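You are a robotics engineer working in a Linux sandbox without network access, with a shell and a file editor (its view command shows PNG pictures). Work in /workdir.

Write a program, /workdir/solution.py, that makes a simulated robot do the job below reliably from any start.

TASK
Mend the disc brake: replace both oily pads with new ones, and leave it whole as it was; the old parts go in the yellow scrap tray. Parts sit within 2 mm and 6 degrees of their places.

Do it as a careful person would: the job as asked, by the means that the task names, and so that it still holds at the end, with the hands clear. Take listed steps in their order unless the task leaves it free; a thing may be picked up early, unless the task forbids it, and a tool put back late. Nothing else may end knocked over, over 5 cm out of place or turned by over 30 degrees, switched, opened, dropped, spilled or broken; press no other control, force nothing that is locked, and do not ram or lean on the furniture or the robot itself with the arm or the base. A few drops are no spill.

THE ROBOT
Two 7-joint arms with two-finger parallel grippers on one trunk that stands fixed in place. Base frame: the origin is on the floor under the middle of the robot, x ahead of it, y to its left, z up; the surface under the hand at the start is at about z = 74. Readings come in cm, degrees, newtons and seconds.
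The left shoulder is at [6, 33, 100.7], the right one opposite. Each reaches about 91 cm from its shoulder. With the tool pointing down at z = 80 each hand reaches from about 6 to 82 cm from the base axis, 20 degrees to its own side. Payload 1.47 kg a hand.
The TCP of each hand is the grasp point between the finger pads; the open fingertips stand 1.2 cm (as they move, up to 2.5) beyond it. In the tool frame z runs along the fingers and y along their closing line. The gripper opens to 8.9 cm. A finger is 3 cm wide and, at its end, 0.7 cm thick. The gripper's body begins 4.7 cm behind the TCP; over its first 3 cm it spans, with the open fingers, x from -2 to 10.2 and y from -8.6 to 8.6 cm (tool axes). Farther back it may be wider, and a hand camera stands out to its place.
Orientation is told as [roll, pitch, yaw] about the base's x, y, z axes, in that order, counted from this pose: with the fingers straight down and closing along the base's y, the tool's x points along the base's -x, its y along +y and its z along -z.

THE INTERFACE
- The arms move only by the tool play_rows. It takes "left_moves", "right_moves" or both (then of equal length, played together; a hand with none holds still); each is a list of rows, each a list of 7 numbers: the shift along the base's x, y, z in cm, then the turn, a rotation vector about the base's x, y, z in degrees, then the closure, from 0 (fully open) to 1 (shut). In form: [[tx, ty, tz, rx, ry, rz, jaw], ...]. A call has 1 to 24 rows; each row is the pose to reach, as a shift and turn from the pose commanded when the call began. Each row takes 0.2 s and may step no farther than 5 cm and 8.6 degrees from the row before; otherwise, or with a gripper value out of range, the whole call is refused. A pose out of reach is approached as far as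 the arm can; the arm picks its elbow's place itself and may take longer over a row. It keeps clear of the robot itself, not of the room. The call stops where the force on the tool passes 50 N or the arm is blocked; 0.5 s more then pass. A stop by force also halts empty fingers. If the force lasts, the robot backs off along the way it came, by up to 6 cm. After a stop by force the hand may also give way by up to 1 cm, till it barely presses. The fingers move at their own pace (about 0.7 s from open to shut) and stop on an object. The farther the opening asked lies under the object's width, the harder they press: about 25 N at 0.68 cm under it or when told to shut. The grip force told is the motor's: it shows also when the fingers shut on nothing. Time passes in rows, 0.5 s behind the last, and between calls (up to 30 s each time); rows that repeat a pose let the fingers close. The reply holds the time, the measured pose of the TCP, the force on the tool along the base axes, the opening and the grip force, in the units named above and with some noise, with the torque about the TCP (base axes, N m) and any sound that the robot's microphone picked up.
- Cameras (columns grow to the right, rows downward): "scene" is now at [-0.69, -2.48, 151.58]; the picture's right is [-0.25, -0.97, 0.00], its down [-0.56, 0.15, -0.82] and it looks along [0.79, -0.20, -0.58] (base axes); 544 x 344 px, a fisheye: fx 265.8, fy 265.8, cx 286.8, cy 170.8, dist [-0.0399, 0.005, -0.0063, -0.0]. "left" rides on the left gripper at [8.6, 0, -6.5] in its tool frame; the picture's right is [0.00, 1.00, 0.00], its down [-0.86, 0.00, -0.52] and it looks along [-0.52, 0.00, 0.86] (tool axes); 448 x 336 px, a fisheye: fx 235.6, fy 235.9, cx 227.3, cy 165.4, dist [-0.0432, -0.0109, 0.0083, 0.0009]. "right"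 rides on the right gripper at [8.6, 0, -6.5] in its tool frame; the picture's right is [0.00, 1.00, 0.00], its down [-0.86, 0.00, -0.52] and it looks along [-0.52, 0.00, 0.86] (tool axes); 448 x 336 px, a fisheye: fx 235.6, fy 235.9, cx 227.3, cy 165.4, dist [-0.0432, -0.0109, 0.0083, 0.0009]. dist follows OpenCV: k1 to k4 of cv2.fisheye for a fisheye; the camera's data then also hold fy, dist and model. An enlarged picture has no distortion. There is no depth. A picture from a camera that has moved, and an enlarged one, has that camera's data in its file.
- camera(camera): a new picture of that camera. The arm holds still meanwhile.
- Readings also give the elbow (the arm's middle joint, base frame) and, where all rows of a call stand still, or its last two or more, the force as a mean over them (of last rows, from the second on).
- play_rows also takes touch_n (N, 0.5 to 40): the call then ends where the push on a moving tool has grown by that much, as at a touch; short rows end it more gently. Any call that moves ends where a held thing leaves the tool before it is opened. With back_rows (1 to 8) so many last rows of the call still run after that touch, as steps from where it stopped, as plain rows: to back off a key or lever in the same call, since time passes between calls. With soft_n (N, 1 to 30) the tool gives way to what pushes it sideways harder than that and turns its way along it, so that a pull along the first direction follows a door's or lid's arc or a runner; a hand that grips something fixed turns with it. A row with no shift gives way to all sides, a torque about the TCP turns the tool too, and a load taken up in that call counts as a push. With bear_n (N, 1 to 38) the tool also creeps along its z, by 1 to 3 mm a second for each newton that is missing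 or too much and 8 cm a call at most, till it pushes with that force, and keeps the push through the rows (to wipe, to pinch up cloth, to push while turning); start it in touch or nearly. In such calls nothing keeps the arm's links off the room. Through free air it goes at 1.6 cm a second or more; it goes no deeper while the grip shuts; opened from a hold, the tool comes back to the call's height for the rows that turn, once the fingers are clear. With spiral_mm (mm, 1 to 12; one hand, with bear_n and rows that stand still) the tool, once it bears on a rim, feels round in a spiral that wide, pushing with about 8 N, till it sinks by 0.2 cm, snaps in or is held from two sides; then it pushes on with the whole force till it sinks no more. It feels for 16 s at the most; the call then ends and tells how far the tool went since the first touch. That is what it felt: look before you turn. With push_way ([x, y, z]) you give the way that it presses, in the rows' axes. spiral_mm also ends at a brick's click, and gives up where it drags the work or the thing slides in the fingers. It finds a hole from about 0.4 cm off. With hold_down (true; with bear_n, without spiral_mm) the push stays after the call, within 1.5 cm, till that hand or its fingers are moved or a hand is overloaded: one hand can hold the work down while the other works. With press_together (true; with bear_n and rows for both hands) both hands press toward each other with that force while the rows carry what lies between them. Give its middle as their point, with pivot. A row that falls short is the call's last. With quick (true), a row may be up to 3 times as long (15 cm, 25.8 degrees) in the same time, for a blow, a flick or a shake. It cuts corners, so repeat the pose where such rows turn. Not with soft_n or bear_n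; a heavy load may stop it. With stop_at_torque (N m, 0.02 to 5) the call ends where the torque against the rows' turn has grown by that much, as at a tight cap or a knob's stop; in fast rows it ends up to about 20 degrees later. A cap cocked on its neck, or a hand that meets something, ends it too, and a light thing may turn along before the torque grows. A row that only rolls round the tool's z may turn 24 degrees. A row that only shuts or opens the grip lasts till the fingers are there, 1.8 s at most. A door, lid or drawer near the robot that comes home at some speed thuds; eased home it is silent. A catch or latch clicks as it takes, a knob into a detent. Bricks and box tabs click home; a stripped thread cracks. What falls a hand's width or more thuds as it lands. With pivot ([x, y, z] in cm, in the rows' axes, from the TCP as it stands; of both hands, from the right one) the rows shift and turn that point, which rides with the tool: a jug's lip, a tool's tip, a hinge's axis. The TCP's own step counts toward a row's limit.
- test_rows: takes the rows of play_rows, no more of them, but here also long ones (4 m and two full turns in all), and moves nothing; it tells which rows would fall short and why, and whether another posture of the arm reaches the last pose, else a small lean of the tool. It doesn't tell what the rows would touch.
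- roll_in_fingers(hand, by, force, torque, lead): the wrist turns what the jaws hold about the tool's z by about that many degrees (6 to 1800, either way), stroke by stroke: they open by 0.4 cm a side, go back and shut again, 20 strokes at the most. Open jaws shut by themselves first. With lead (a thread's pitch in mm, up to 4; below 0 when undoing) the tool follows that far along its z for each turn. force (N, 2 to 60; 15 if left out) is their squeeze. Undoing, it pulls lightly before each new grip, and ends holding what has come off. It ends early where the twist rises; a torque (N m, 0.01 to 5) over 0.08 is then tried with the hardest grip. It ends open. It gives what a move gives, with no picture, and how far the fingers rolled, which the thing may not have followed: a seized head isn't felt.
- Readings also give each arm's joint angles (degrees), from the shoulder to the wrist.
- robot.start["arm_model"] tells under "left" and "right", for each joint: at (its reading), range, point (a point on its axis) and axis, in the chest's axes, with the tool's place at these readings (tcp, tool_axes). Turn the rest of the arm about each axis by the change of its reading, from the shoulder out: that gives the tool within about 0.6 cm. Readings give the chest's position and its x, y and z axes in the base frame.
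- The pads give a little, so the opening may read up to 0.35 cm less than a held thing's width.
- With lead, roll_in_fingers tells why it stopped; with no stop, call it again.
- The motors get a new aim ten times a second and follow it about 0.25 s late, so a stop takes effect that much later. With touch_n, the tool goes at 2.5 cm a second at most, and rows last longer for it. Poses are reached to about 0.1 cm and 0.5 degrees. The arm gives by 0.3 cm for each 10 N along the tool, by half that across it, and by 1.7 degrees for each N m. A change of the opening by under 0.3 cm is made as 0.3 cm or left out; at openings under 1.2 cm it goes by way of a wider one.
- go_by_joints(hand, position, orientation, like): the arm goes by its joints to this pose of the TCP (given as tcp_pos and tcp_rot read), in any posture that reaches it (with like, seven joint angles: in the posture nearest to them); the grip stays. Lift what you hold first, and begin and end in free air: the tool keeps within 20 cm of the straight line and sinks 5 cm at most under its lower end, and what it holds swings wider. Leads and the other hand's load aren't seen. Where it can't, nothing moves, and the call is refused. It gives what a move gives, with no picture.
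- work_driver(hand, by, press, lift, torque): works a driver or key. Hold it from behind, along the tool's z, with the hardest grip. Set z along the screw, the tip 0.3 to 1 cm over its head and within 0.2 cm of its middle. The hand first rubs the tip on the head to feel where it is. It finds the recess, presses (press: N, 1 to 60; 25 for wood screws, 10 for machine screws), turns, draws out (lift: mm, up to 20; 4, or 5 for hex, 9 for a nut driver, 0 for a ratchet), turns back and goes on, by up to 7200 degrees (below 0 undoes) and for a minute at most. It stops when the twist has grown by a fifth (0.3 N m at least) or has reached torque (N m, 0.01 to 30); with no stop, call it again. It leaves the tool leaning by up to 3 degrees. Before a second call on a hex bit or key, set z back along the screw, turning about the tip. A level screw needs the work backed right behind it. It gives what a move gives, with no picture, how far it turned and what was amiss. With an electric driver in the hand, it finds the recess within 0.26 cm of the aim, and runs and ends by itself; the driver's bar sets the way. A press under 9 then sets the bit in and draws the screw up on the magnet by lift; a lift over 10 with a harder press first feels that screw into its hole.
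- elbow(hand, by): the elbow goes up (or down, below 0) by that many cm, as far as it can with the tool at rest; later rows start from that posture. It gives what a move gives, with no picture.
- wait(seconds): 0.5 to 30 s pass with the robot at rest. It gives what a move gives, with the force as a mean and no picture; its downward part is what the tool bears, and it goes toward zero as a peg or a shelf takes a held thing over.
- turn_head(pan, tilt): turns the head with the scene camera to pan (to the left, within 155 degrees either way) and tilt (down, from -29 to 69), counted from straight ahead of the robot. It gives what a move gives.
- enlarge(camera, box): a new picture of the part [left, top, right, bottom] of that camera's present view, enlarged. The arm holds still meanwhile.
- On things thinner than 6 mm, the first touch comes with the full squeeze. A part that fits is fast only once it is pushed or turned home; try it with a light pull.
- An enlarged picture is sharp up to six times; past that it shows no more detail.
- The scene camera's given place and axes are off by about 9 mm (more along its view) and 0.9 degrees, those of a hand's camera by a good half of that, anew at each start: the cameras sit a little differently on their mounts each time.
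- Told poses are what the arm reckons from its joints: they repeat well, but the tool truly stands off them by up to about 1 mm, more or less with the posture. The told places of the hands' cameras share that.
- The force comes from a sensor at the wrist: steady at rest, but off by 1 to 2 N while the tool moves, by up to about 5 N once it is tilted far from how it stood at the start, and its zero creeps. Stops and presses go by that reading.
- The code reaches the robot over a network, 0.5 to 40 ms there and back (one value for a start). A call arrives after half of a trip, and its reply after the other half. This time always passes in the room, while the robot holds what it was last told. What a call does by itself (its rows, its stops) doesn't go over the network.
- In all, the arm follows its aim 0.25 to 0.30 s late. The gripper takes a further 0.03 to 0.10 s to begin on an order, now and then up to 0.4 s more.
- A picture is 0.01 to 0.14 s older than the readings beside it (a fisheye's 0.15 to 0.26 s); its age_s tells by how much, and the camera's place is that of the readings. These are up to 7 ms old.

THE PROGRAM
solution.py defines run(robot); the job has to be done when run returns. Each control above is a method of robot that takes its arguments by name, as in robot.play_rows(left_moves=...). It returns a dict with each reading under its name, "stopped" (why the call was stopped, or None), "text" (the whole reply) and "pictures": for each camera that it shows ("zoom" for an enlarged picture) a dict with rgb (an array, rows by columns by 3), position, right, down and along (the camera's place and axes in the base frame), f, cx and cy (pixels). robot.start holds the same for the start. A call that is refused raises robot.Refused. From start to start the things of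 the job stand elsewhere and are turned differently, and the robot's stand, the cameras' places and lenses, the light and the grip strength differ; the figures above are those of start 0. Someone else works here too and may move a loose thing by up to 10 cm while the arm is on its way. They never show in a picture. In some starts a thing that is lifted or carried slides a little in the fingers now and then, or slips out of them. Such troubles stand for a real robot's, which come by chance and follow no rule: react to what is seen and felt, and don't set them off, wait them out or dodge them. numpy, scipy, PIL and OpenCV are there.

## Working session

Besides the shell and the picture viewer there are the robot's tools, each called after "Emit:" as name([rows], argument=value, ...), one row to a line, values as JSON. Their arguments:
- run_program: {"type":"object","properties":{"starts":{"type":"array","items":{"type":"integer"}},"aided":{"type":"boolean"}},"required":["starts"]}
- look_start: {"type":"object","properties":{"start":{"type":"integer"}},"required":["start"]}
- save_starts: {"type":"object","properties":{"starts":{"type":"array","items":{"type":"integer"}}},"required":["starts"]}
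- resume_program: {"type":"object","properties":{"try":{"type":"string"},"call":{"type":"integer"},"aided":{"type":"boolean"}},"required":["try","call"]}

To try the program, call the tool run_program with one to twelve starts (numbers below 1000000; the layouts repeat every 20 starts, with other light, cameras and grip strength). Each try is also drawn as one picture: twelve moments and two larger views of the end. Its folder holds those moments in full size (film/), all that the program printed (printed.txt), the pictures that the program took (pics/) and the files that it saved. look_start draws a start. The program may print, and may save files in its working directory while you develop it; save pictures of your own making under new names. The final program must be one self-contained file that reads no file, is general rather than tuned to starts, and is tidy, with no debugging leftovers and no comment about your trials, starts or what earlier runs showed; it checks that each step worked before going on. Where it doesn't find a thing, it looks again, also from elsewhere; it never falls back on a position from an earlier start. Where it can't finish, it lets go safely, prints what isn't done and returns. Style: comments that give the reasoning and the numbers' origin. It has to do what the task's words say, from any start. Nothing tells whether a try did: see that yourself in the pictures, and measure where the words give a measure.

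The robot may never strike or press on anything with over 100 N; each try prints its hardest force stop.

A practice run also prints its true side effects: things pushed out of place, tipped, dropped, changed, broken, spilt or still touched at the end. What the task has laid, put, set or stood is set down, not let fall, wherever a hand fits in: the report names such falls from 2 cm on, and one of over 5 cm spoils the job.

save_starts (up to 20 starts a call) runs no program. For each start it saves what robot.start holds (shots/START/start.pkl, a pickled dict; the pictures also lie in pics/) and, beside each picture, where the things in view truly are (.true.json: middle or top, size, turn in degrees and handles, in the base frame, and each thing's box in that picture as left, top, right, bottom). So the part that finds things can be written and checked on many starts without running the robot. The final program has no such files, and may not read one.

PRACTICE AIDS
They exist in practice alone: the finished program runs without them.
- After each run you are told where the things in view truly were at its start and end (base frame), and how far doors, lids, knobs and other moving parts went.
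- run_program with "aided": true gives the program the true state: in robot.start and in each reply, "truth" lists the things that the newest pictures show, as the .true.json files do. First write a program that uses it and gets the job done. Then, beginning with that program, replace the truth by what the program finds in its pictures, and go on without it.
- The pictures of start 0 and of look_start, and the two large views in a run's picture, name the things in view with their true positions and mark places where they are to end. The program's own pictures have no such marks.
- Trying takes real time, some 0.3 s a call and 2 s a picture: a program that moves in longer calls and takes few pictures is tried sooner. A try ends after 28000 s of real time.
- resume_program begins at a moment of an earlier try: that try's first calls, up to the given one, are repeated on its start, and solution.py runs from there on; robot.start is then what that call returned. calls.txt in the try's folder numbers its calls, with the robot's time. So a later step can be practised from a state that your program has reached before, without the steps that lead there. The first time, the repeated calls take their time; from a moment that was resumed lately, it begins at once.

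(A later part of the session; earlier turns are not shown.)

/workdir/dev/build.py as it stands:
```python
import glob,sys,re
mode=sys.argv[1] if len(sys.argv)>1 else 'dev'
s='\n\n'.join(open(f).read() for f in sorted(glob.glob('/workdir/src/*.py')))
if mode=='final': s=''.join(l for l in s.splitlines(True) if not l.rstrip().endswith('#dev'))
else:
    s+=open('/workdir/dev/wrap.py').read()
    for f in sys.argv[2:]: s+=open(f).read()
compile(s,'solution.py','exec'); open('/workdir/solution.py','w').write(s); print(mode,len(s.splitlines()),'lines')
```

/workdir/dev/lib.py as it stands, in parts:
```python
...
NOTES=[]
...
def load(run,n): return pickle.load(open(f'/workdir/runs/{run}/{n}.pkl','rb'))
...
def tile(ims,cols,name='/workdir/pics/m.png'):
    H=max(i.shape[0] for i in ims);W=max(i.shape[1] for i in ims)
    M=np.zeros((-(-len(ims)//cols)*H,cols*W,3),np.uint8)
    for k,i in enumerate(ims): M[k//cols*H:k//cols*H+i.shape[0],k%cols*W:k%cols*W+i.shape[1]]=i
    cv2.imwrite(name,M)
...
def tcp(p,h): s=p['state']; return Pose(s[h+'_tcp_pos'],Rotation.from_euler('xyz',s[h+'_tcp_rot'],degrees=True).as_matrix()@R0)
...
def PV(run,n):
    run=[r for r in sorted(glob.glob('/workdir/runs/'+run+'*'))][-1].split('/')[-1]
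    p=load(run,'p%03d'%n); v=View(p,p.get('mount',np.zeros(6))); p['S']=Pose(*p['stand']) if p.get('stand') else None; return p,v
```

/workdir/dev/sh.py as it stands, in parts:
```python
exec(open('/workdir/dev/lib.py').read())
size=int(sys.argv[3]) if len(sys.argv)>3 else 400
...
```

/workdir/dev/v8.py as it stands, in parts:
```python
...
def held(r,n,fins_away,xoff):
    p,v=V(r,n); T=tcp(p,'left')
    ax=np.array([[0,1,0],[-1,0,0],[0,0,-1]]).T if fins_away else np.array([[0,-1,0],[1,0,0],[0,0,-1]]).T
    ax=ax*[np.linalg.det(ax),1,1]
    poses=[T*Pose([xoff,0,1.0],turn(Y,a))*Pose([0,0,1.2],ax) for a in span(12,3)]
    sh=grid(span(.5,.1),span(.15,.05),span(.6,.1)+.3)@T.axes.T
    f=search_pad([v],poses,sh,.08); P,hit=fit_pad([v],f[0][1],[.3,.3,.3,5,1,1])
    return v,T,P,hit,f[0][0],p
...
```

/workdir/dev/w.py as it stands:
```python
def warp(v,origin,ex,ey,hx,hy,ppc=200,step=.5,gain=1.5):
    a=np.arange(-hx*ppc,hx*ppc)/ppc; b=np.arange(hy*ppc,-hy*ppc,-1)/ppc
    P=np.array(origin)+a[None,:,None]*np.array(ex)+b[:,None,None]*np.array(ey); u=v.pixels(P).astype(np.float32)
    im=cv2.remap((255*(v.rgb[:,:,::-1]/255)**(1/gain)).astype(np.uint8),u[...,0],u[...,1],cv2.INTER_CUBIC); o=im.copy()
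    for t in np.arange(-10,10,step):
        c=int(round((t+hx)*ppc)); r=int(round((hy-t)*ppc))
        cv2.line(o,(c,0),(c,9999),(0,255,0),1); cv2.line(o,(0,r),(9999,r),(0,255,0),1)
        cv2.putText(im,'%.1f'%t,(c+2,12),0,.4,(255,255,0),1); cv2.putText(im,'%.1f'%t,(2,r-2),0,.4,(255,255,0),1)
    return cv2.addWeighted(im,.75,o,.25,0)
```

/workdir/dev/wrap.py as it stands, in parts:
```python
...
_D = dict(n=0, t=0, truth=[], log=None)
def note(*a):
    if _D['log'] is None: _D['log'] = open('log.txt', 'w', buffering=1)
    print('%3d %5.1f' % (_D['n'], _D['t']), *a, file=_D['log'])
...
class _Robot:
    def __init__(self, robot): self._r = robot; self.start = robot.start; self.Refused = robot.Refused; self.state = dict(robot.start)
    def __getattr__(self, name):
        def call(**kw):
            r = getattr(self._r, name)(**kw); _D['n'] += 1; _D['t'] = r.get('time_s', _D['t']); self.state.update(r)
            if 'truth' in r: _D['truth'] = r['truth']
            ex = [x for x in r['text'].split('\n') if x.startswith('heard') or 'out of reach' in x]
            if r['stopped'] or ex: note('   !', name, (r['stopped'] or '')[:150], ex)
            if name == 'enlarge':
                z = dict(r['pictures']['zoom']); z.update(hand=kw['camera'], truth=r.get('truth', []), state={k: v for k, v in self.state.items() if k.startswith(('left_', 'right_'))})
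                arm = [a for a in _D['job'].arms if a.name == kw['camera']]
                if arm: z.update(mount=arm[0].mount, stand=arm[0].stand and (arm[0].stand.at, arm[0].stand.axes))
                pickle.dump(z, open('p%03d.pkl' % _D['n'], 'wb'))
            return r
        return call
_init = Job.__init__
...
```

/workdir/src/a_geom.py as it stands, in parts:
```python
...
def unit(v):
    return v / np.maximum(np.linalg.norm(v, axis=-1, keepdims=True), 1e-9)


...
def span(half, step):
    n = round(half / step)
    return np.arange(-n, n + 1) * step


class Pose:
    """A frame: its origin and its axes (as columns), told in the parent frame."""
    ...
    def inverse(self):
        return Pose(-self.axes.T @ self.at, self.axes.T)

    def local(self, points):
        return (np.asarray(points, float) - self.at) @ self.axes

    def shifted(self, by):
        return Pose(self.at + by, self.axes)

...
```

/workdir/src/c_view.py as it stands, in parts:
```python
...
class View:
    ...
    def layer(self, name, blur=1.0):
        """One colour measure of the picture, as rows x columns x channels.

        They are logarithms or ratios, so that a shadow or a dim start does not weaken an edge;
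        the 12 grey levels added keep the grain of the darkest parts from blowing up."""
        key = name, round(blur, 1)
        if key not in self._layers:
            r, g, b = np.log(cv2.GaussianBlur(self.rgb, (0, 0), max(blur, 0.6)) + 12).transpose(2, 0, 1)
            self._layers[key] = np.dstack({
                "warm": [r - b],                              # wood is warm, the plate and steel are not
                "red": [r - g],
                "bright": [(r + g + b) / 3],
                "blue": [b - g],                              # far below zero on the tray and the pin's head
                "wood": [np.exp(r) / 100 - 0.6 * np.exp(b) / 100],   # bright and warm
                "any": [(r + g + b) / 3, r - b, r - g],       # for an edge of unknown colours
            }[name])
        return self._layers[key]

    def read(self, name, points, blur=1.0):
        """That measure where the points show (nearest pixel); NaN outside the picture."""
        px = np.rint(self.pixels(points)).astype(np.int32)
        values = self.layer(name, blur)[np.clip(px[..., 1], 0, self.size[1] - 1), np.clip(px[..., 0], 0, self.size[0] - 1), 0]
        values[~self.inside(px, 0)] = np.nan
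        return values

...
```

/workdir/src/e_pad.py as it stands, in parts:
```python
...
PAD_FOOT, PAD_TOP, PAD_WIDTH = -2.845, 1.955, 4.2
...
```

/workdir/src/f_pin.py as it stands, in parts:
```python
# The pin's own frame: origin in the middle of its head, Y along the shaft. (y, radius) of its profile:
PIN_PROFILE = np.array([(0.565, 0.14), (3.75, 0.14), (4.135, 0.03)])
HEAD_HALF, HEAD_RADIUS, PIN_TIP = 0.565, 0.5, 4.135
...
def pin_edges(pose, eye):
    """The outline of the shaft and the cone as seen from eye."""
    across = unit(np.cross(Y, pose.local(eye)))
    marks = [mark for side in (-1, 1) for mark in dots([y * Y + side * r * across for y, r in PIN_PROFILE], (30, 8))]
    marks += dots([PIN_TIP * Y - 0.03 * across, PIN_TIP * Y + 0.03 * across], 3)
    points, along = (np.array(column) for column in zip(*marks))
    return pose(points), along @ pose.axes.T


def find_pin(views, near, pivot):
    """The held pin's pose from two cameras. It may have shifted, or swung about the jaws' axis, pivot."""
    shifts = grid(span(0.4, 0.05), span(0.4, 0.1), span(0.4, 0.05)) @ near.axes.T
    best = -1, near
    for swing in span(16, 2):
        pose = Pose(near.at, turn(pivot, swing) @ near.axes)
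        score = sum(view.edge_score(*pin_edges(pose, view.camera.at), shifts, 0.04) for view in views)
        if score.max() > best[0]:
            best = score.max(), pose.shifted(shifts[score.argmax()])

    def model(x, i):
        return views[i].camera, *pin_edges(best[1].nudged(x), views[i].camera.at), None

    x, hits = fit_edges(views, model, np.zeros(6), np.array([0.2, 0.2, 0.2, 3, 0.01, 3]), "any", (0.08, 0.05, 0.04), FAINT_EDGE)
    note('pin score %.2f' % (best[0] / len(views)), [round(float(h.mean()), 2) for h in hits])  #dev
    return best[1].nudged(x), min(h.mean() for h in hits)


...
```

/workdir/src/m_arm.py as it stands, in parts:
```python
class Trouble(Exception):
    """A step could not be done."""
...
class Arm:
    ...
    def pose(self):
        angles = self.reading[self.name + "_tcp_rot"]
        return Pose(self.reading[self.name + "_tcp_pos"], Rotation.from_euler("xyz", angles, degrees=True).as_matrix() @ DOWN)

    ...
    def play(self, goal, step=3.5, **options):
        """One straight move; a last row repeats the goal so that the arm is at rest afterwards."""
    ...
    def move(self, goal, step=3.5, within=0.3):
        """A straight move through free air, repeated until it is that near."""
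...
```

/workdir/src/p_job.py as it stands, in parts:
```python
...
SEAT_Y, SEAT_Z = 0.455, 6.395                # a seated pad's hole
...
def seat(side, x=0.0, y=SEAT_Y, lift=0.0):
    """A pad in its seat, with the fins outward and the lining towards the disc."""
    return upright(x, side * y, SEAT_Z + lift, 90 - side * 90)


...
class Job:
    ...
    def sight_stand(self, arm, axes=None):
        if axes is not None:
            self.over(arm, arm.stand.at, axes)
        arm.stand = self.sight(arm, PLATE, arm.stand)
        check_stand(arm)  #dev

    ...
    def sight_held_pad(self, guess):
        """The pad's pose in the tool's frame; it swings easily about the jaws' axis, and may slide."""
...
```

View /workdir/pics/m.png

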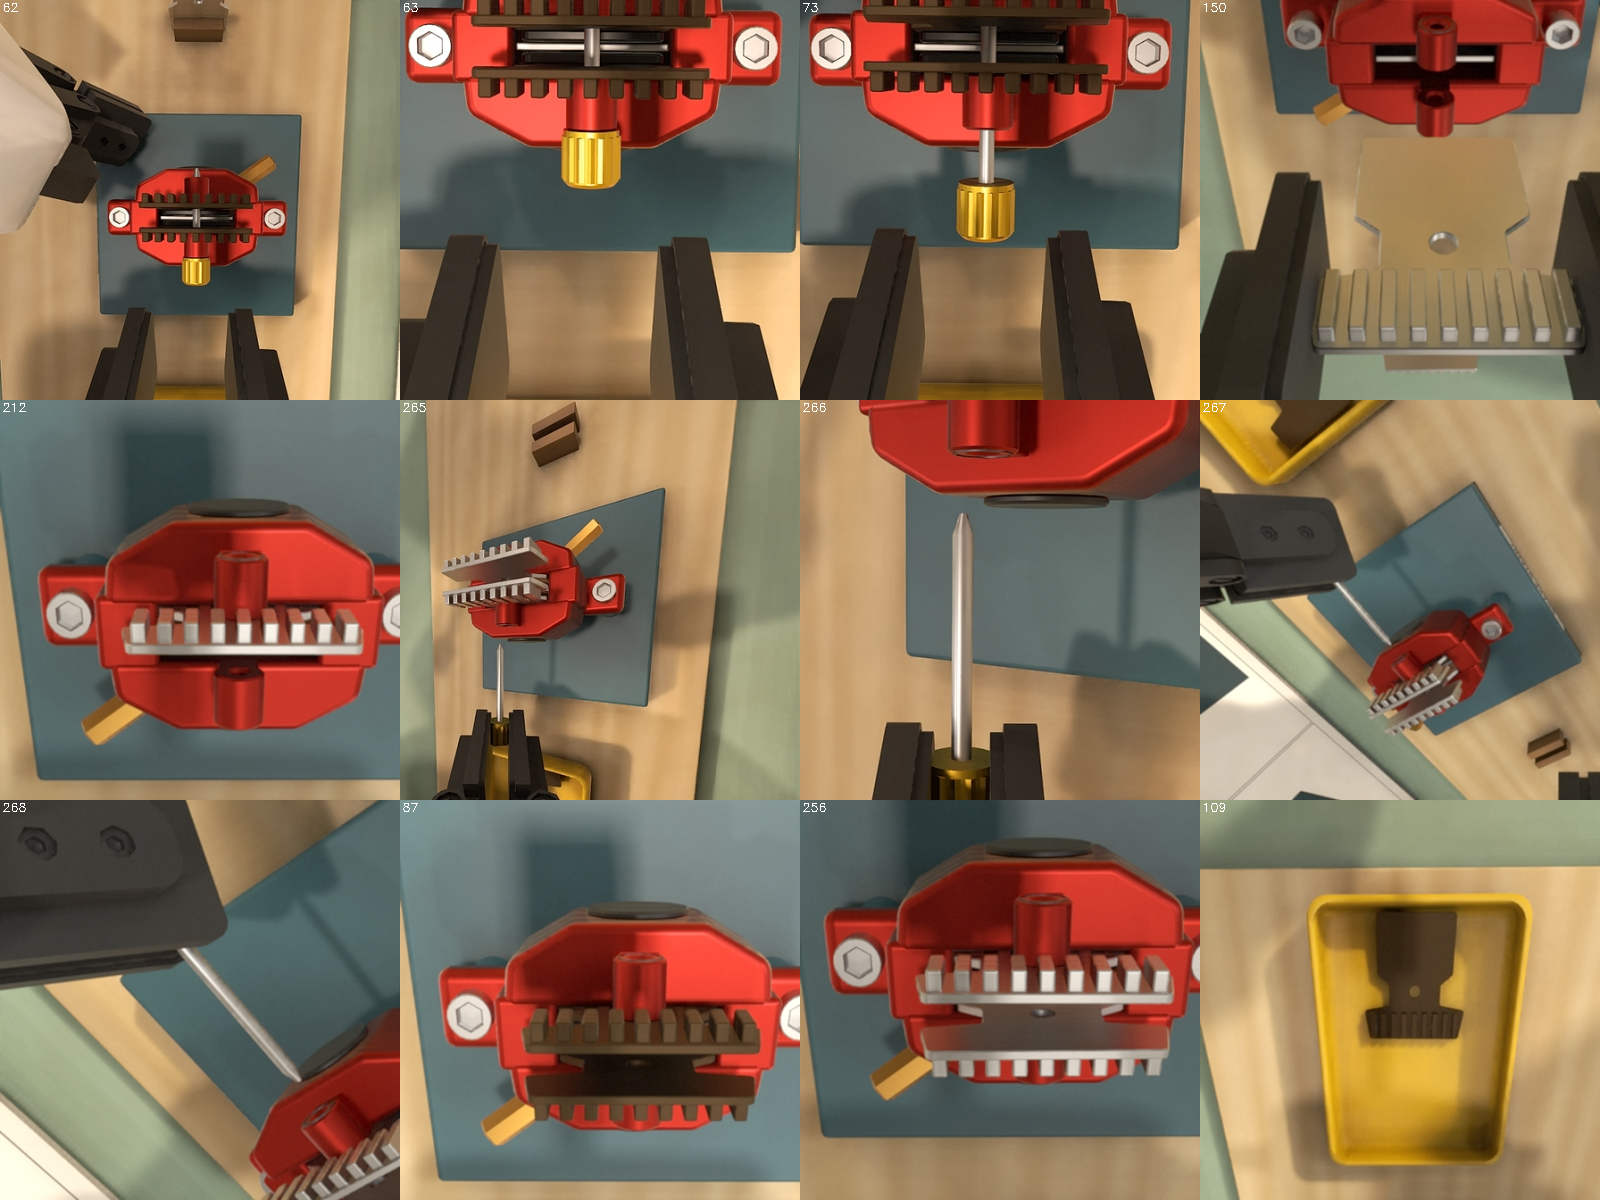

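```bash
cd /workdir; cat > dev/v13.py <<'E'
exec(open('/workdir/dev/lib.py').read()); exec(open('/workdir/dev/w.py').read())
p,v=PV('017_start0',273); q,w=PV('017_start0',275); T=p['S'].inverse()*tcp(p,'right')
v.camera=p['S'].inverse()*v.camera; w.camera=q['S'].inverse()*w.camera
P,h=find_pin([v,w],Pose(T([.7,0,1.65])),T.axes[:,1]); print(NOTES[-1]); ims=[]
for u in(v,w):
    a=unit(np.cross(P.axes[:,1],u.camera.at-P.at)); ims.append(warp(u,P([0,2.4,0]),P.axes[:,1],a,2.2,.5,350,.25,1.2))
    for n in('bright','red','warm'): print(n,np.array([u.read(n,P(np.linspace(2,3.2,20)[:,None]*Y)+s*a,.6).mean() for s in span(.24,.03)]).round(2))
tile(ims,1)
E
python3 dev/v13.py
```

```text
pin score 0.64 [0.85, 0.49]
bright [4.47 4.47 4.46 4.62 4.88 5.2  5.4  5.44 4.74 4.69 4.76 4.79 4.69 4.4  4.48 4.48 4.48]
red [-0.12 -0.12 -0.1   0.03  0.09  0.08  0.07  0.07  0.14  0.14  0.15  0.15  0.13  0.04 -0.11 -0.12 -0.12]
warm [-0.1  -0.1  -0.07  0.13  0.2   0.16  0.14  0.15  0.29  0.3   0.32  0.33  0.32  0.17 -0.08 -0.1  -0.1 ]
bright [4.22 4.21 4.22 4.28 4.44 4.65 4.82 4.89 4.97 5.12 5.12 4.92 4.85 4.86 4.54 4.23 4.22]
red [-0.24 -0.24 -0.21 -0.09  0.03  0.07  0.06  0.06  0.05  0.05  0.05  0.07  0.08  0.06 -0.03 -0.19 -0.24]
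warm [-0.25 -0.25 -0.2  -0.04  0.16  0.21  0.18  0.16  0.14  0.12  0.13  0.17  0.2   0.17  0.05 -0.17 -0.25]
```

View /workdir/pics/m.png

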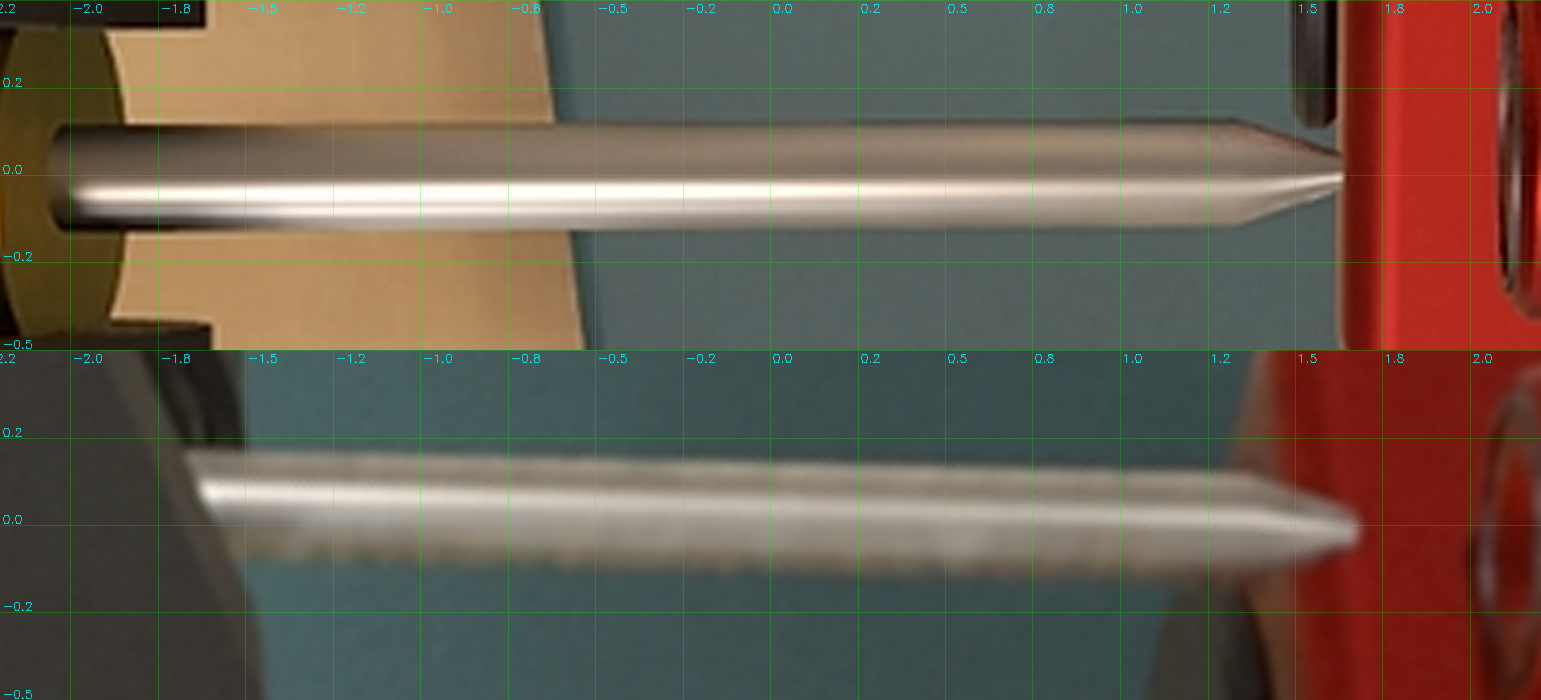

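```bash
cd /workdir; python3 - <<'E'
def sub(f,a,b,n=1):
    s=open(f).read(); assert a in s,(f,a); open(f,'w').write(s.replace(a,b) if n==0 else s.replace(a,b,n))
sub('src/f_pin.py','[(0.565, 0.14), (3.75, 0.14), (4.135, 0.03)]','[(0.565, 0.15), (3.77, 0.15), (4.135, 0.05)]')
sub('src/f_pin.py','PIN_TIP * Y - 0.03 * across, PIN_TIP * Y + 0.03 * across','PIN_TIP * Y - 0.05 * across, PIN_TIP * Y + 0.05 * across')
sub('src/f_pin.py','"any", (0.08, 0.05, 0.04)','"tint", (0.12, 0.08, 0.05, 0.04)')
sub('src/c_view.py','''                "any": [''','''                "tint": [(r + g + b) / 15, r - b, r - g],     # for edges of shiny steel, with highlights near them\n                "any": [''')
s=open('dev/wrap.py').read()
s=s.replace("            return r\n","""            j = _D['job']; pk = lambda d: {k: (('P', v.at, v.axes) if isinstance(v, Pose) else v) for k, v in d.items() if k not in ('robot', 'arms', 'pad_arm', 'pin_arm', 'reading', 'lens')}
            pickle.dump((_D['n'], pk(vars(j)), [pk(vars(a)) for a in j.arms]), _D['states']); _D['states'].flush()
            return r
""",1)
s=s.replace("self.state = dict(robot.start)","self.state = dict(robot.start); _D['states'] = open('states.pkl', 'wb'); pickle.dump(dict(robot.start), open('start.pkl', 'wb'))")
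s+='''
def resume(robot, run, n):
    first = pickle.load(open(f'/workdir/runs/{run}/start.pkl', 'rb')); now = robot.start
    R = _Robot(robot); R.start = first; pickle.dump(first, open('start.pkl', 'wb')); job = Job(R); _D['n'] = n; _D['truth'] = now.get('truth', [])
    f = open(f'/workdir/runs/{run}/states.pkl', 'rb')
    while True:
        k, js, arms = pickle.load(f)
        if k == n: break
    up = lambda d: {k: (Pose(v[1], v[2]) if isinstance(v, tuple) and v[0] == 'P' else v) for k, v in d.items()}
    vars(job).update(up(js))
    for a, d in zip(job.arms, arms): vars(a).update(up(d)); a.reading = {**first, **now}; a.err = getattr(a, 'err', np.zeros(3))
    return job
'''
open('dev/wrap.py','w').write(s)
E
cat > dev/x1.py <<'E'
def _insert(self, side, held):
    arm = self.pad_arm
    def tool(**place): return arm.stand * seat(side, **place) * held.inverse()
    for x, y in ((0,.455),(0,.40),(0,.35),(0,.51),(0,.56),(.06,.455),(-.06,.455),(.12,.455),(-.12,.455)):
        self.sight_stand(arm, tool().axes); arm.move(tool(y=0.25, lift=5.8)); held = self.sight_held_pad(held)
        arm.move(tool(y=0.25, lift=3.8), within=0.06); arm.move(tool(x=x,y=0.25, lift=2.5), step=0.7, within=0.1); arm.move(tool(x=x,y=y,lift=2.4),within=.03)
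        F,T=arm.force,arm.torque; note('TRY',x,y)
        for lift in np.r_[np.arange(2.2,1.0,-.15),np.arange(.9,-.35,-.2)]:
            arm.play(tool(x=x,y=y,lift=lift)); p=arm.stand.local(arm.pose(held([0,0,PAD_FOOT])))-[0,0,SEAT_Z+PAD_FOOT]
            note('    %.2f'%lift,p,arm.force-F,arm.torque-T)
            if (arm.force-F)[2]>4: break
        arm.move(arm.pose.shifted(3*Z),step=1)
    raise Trouble('test over')
Job.insert_pad=_insert
E
python3 dev/build.py dev dev/x1.py; python3 dev/v13.py | head -1
```

```text
dev 1110 lines
pin score 0.63 [0.81, 0.58]
```

Emit:
run_program(starts=[0], aided=true)

```text
start 0: the program ran to its end; ended at 383 s after 376 calls; force stops 0; side effects: new pad right is still touched; brake pin is still touched; picture: runs/018_start0/film.png
truly, at the start (base frame, cm): new silver pad middle [45.5, 19.0, 77.3], turned -90.0 degrees; new silver pad middle [45.5, 13.0, 77.3], turned 90.0 degrees; pad pin middle [45.5, 1.7, 82.3], turned 0.0 degrees; oily pad middle [45.5, 2.5, 81.9], turned -90.0 degrees; oily pad middle [45.5, 1.5, 81.9], turned 90.0 degrees; scrap tray top [44.5, -14.5, 75.3], turned -90.0 degrees; yellow scrap tray middle [44.5, -14.5, 75.9], turned -90.0 degrees; brake caliper middle [45.5, 2.0, 78.8], turned -90.0 degrees; brake board middle [43.5, 2.0, 75.1], turned -90.0 degrees; brake leaflet middle [68.6, 2.9, 87.3], turned -89.0 degrees; green lead middle [58.7, -41.0, 74.3]
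truly, at the end (base frame, cm): new silver pad middle [45.6, 18.9, 77.3], turned -90.0 degrees; new silver pad middle [45.7, 1.3, 91.5], turned 90.0 degrees; pad pin middle [37.5, -28.2, 92.8], turned 0.0 degrees; oily pad middle [44.6, -12.2, 75.6], turned -91.0 degrees; oily pad middle [44.5, -17.3, 75.6], turned -90.0 degrees; scrap tray top [44.6, -14.5, 75.3], turned -90.0 degrees; brake caliper middle [45.4, 1.8, 78.8], turned -91.0 degrees; brake board middle [43.6, 2.0, 75.1], turned -90.0 degrees; yellow scrap tray middle [44.6, -14.5, 75.9], turned -90.0 degrees; brake leaflet middle [68.6, 2.9, 87.3], turned -89.0 degrees; green lead middle [58.7, -41.0, 74.3]; red lead middle [58.7, -53.4, 74.3]; green plug middle [70.2, -38.0, 74.6], turned -90.0 degrees; green plug middle [70.2, -44.0, 74.6], turned -90.0 degrees; red plug middle [70.2, -50.4, 74.6], turned -90.0 degrees; yellow lead middle [58.7, -65.8, 74.3]
Stopped because test over. Not done: fit the first new pad; fit the second new pad; put the pin back; press the pin home.
```

```bash
cd /workdir; sed -n '/first new/,$p' runs/018_start0/log.txt | grep -v "score\|pad err" | cut -c10-120 | awk '/TRY|held|stand err/{print;next} {if ($0 ~ /^ +-?[0-9]/) {print}}' | head -150
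```

```text
    stand err left [ 0.13 -0.1   0.09] yaw -0.3 (-90) [45.7, 1.9, 78.8]
 held [-0.18 -0.06  4.83] [-0.07 -0.33  0.11] 0.87
 TRY 0 0.455
     2.20 [ 0.1  -0.47  2.31] [ 0.5 -0.2  0.7] [ 3.  1. -1.]
     2.05 [ 0.06 -0.5   2.09] [ 1.7 -0.1  0.7] [ 3. -6. -1.]
     1.90 [ 0.05 -0.5   2.09] [ 1.7 -0.8  3.3] [ -1. -11.  -2.]
     1.75 [ 0.06 -0.57  2.04] [ 0.1 -0.6  8. ] [ 1. -8. -3.]
    stand err left [ 0.01  0.1  -0.01] yaw -0.1 (-90) [45.7, 1.8, 78.8]
 held [-0.41 -0.05  4.78] [-3.08  0.23  0.24] 0.88
 TRY 0 0.4
     2.20 [ 0.02 -0.39  2.21] [ 0.  -0.3 -0.1] [ 2.  0. -1.]
     2.05 [ 0.   -0.38  2.08] [ 0.  -0.2  0. ] [2. 0. 0.]
     1.90 [ 0.03 -0.4   1.85] [-0.1 -0.3  0.1] [ 4. -2.  0.]
     1.75 [-0.01 -0.48  1.79] [ 0.2 -0.3 -0.2] [ 5. -3.  0.]
     1.60 [-0.02 -0.44  1.71] [-0.1 -2.5  1.7] [-3. -3. -3.]
     1.45 [-0.04 -0.37  1.37] [-0.2 -2.3  0.3] [-8. -4. -3.]
     1.30 [ 0.03 -0.36  1.23] [-0.7 -0.9  0.3] [-1. -3.  2.]
     1.15 [ 0.03 -0.37  1.23] [-0.6 -0.5 -0.1] [ 1. -5.  1.]
     1.00 [-0.03 -0.38  1.01] [ 1.4 -0.4  0. ] [-1. -2. -1.]
     0.90 [-0.01 -0.37  0.92] [0.1 0.  0. ] [-1. -5.  0.]
     0.70 [-0.01 -0.4   0.66] [ 0.1 -0.1 -0.2] [ 3. -4.  0.]
     0.50 [-0.04 -0.42  0.55] [-0.6  0.  -0.2] [  1. -10.   1.]
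     0.30 [ 0.03 -0.41  0.24] [-1.1 -0.3  0.2] [ 9. -2.  1.]
     0.10 [ 0.02 -0.44  0.13] [-0.6 -0.2 -0.1] [ 5. -5.  0.]
     -0.10 [ 0.05 -0.41  0.05] [-0.9 -1.1  2.3] [1. 0. 1.]
     -0.30 [ 0.05 -0.43  0.05] [-1.7  0.9  8.3] [ 5. 11. -1.]
    stand err left [0.08 0.06 0.06] yaw -0.1 (-90) [45.7, 1.8, 78.8]
 held [-0.31 -0.09  4.79] [ 1.52  0.07 -0.01] 0.85
 TRY 0 0.35
     2.20 [-0.1  -0.34  2.14] [ 0.   0.1 -0.1] [-1.  1.  1.]
     2.05 [ 0.04 -0.36  2.06] [-0.1  0.5  0.1] [-3.  4.  1.]
     1.90 [ 0.03 -0.41  2.05] [-0.9  0.3  2.1] [-1.  1.  1.]
     1.75 [-0.02 -0.28  1.59] [ 0.1 -1.3 -0.4] [-1.  0.  2.]
     1.60 [-0.   -0.29  1.66] [-1.1 -0.1  0.1] [ 2. -1.  0.]
     1.45 [-0.02 -0.35  1.46] [ 0.3  0.9 -0.2] [-1.  2.  1.]
     1.30 [-0.02 -0.33  1.23] [-0.3  1.1 -0.3] [ 1. -2.  0.]
     1.15 [-0.03 -0.37  1.19] [-0.6  2.3  0.5] [12.  1.  1.]
     1.00 [-0.   -0.39  1.06] [-2.   1.9  1.7] [10.  8.  2.]
     0.90 [ 0.01 -0.39  0.9 ] [-2.2  1.8  1.5] [15.  5. -3.]
     0.70 [ 0.   -0.43  0.7 ] [-2.6  1.2  1.5] [ 0. 16. -1.]
     0.50 [ 0.01 -0.4   0.48] [-2.6 -0.6  0.9] [ 4. 10.  0.]
     0.30 [ 0.03 -0.35  0.38] [-3.2 -1.1  1.3] [-4.  4. -1.]
     0.10 [ 0.01 -0.36  0.09] [-1.2 -2.5  0.7] [-2.  4. -2.]
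     -0.10 [ 0.01 -0.33 -0.01] [-1.  -2.6  2.3] [-7. 11. -4.]
     -0.30 [ 0.02 -0.35 -0.02] [-4.1  1.1  8.9] [3. 7. 1.]
    stand err left [ 0.07  0.17 -0.05] yaw -0.2 (-90) [45.7, 1.8, 78.8]
 held [-0.16 -0.1   4.8 ] [ 1.01  0.01 -0.32] 0.86
 TRY 0 0.51
     2.20 [ 0.   -0.46  2.18] [-0.2  0.5 -0.3] [-6. -3.  0.]
     2.05 [ 0.   -0.59  2.05] [-0.1  0.   0. ] [ 1. -3.  0.]
     1.90 [ 0.02 -0.44  1.93] [ 0.1 -0.1  0. ] [1. 0. 0.]
     1.75 [ 0.03 -0.53  1.78] [ 0.2 -0.9  1.5] [-12.  -4.   0.]
     1.60 [-0.01 -0.56  1.64] [ 2.2 -0.9  0.7] [-12.  -6.  -2.]
     1.45 [-0.02 -0.56  1.45] [ 1.2 -2.   1.2] [-14.  -4.   0.]
     1.30 [-0.03 -0.51  1.3 ] [ 1.3 -2.1  1.5] [-13.  -3.   2.]
     1.15 [-0.02 -0.51  1.09] [ 1.1 -2.4  1. ] [-13.   0.   1.]
     1.00 [-0.03 -0.48  1.  ] [ 0.6 -2.6  0.5] [-14.  -7.  -4.]
     0.90 [-0.01 -0.47  0.94] [ 0.9 -2.7  1. ] [-13.   1.  -2.]
     0.70 [ 0.02 -0.47  0.66] [-0.7 -1.4  0.5] [-2.  6. -1.]
     0.50 [ 0.01 -0.47  0.5 ] [-0.8 -0.4 -0.4] [-10.  -5.  -2.]
     0.30 [ 0.04 -0.48  0.27] [ 0.  -0.2  0.1] [-5.  5.  1.]
     0.10 [ 0.05 -0.47  0.14] [-0.1  0.   0.1] [-3. -1.  0.]
     -0.10 [ 0.04 -0.51  0.1 ] [0.5 1.  2.7] [ 2. -6. -1.]
     -0.30 [ 0.04 -0.61  0.08] [-3.   3.7 10.8] [ 3.  3. -3.]
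    stand err left [ 0.06 -0.04  0.02] yaw -0.2 (-90) [45.7, 1.9, 78.8]
 held [-0.2  -0.1   4.76] [ 0.22  0.14 -0.18] 0.86
 TRY 0 0.56
     2.20 [ 0.   -0.55  2.27] [-0.2  0.5  1.5] [-1.  4.  0.]
     2.05 [ 0.05 -0.59  2.09] [-1.2  0.9  2.3] [-2.  6.  1.]
     1.90 [-0.06 -0.63  1.82] [ 0.3 -0.9  1.2] [-11.   9.   0.]
     1.75 [-0.04 -0.61  1.71] [-0.2 -2.2  0.2] [-8.  7.  1.]
     1.60 [ 0.   -0.61  1.71] [-2.3 -2.1  2.2] [-17.   7.  -3.]
     1.45 [ 0.03 -0.62  1.69] [-2.4 -2.7  5. ] [-20.  16.   3.]
    stand err left [ 0.06 -0.    0.02] yaw -0.2 (-90) [45.7, 1.8, 78.8]
 held [-0.36 -0.07  4.79] [-2.67 -0.17  0.05] 0.87
 TRY 0.06 0.455
     2.20 [ 0.1  -0.44  2.2 ] [ 0.  -0.1  0.1] [ 2.  0. -1.]
     2.05 [ 0.09 -0.44  2.12] [-0.7  0.4  2.7] [ 5.  0. -1.]
     1.90 [-0.05 -0.46  1.78] [-0.3 -0.2  0.3] [ 2. -3.  0.]
     1.75 [ 0.01 -0.45  1.77] [-2.   1.6  0.7] [9. 7. 0.]
     1.60 [ 0.   -0.46  1.65] [-3.5  0.9  2. ] [10. 13.  0.]
     1.45 [ 0.04 -0.46  1.45] [-4.2  2.1  2.7] [12. 13.  0.]
     1.30 [ 0.03 -0.44  1.18] [-4.3  1.5  1.6] [ 3. 19. -1.]
     1.15 [ 0.02 -0.46  1.15] [-5.8  1.8  2.6] [ 7. 15.  1.]
     1.00 [ 0.13 -0.53  1.02] [-4.5  1.5  2.2] [ 5. 11.  1.]
     0.90 [ 0.14 -0.53  0.95] [-3.6  0.1  1.5] [-4. 11.  0.]
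     0.70 [ 0.14 -0.49  0.72] [-2.7 -0.9  1.2] [-7.  4.  0.]
     0.50 [ 0.15 -0.49  0.53] [-0.9 -2.4  1.3] [-14.  -5.   0.]
     0.30 [ 0.09 -0.45  0.33] [-0.2 -2.7  1.4] [-10. -11.   0.]
     0.10 [ 0.11 -0.43  0.06] [-0.2 -2.9  1.1] [-10.  -6.   0.]
     -0.10 [ 0.1  -0.43  0.01] [ 0.3 -1.4  3.3] [-1. -1. -1.]
     -0.30 [ 0.11 -0.44  0.01] [-1.3  0.2  7.5] [ 5. -4.  0.]
    stand err left [0.17 0.1  0.04] yaw -0.2 (-90) [45.7, 1.8, 78.8]
 held [-0.39 -0.07  4.8 ] [-0.12  0.25 -0.08] 0.86
 TRY -0.06 0.455
     2.20 [ 0.01 -0.48  2.24] [-0.3  0.1 -0.1] [-3. -4.  1.]
     2.05 [-0.03 -0.45  2.03] [0.1 0.1 0.1] [-2.  1.  0.]
     1.90 [-0.03 -0.46  1.92] [-0.1  0.1 -0.4] [-2.  1.  1.]
     1.75 [-0.1  -0.47  1.74] [0.2 0.2 0.5] [-8. -2.  1.]
     1.60 [-0.08 -0.5   1.66] [ 0.4 -1.5  1.5] [-19.   3.  -3.]
     1.45 [-0.07 -0.44  1.3 ] [-0.8 -2.1 -0.4] [-17.   0.  -3.]
     1.30 [-0.01 -0.41  1.37] [-0.5 -1.1  0.2] [-11.   1.  -1.]
     1.15 [-0.07 -0.41  1.17] [ 0.3 -0.7  0.1] [-6.  1.  2.]
     1.00 [-0.03 -0.47  0.92] [-0.3  1.3 -1. ] [ 1. -2. -1.]
     0.90 [-0.03 -0.46  0.92] [-0.3  1.3 -0.4] [ 1. -3.  3.]
     0.70 [-0.09 -0.48  0.74] [ 0.3  0.2 -0.2] [ 3. -6.  0.]
     0.50 [-0.1  -0.45  0.45] [ 0.1  0.4 -0.4] [ 4. -3.  1.]
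     0.30 [-0.12 -0.45  0.37] [ 0.7 -0.1  0. ] [3. 7. 0.]
     0.10 [-0.03 -0.45  0.05] [-1.3 -0.4 -0.2] [-4.  6.  0.]
     -0.10 [-0.03 -0.43  0.02] [-0.7  0.3  1.8] [-3. 16.  1.]
     -0.30 [-0.02 -0.48  0.  ] [-3.3  1.7  7.7] [ 5. 13.  2.]
    stand err left [ 0.06 -0.03  0.04] yaw -0.2 (-90) [45.8, 1.8, 78.8]
 held [-0.32 -0.07  4.8 ] [ 0.87 -0.08 -0.11] 0.86
 TRY 0.12 0.455
     2.20 [ 0.12 -0.47  2.23] [-0.5  0.6  0.2] [-1.  4.  0.]
     2.05 [ 0.1  -0.49  2.14] [-1.4 -0.1  2.3] [-3.  5.  1.]
     1.90 [ 0.1  -0.5   2.13] [-2.7  0.4  5.1] [ 3.  3. -1.]
    stand err left [0.05 0.01 0.  ] yaw -0.1 (-90) [45.8, 1.8, 78.8]
 held [-0.42 -0.08  4.81] [-1.29 -0.11  0.1 ] 0.87
 TRY -0.12 0.455
     2.20 [-0.12 -0.44  2.22] [0.1 0.3 0.1] [-3.  1.  0.]
     2.05 [-0.1  -0.47  2.11] [0.4 0.3 0.2] [-4.  3. -1.]
     1.90 [-0.05 -0.43  1.86] [2.4 0.3 0.7] [ -2. -11.   0.]
     1.75 [-0.06 -0.49  1.79] [2.8 1.5 0.9] [-4. -9. -2.]
     1.60 [-0.06 -0.5   1.72] [3.5 0.8 1.6] [ -8. -17.   0.]
     1.45 [-0.06 -0.48  1.49] [4.8 0.4 1.9] [ -5. -21.   0.]
     1.30 [-0.06 -0.44  1.36] [ 5.2 -0.4  2.1] [ -7. -21.   0.]
     1.15 [-0.08 -0.43  1.15] [5.5 0.1 2.1] [ -1. -19.  -1.]
     1.00 [-0.09 -0.43  0.98] [ 6.9 -0.2  2. ] [ -4. -22.  -1.]
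     0.90 [-0.11 -0.43  0.92] [ 7.  -0.2  2.7] [ -1. -21.  -1.]
     0.70 [-0.15 -0.45  0.66] [6.4 0.4 2.6] [ -9. -26.   0.]
     0.50 [-0.13 -0.49  0.44] [6.5 1.2 2.2] [ -5. -23.   0.]
     0.30 [-0.14 -0.46  0.32] [5.2 0.3 2. ] [ -5. -18.   1.]
     0.10 [-0.14 -0.47  0.11] [5.2 0.2 2.2] [ -5. -17.   0.]
     -0.10 [-0.15 -0.48  0.01] [4.3 0.4 4.3] [  3. -13.   0.]
t self.insert_pad(side, held):
```

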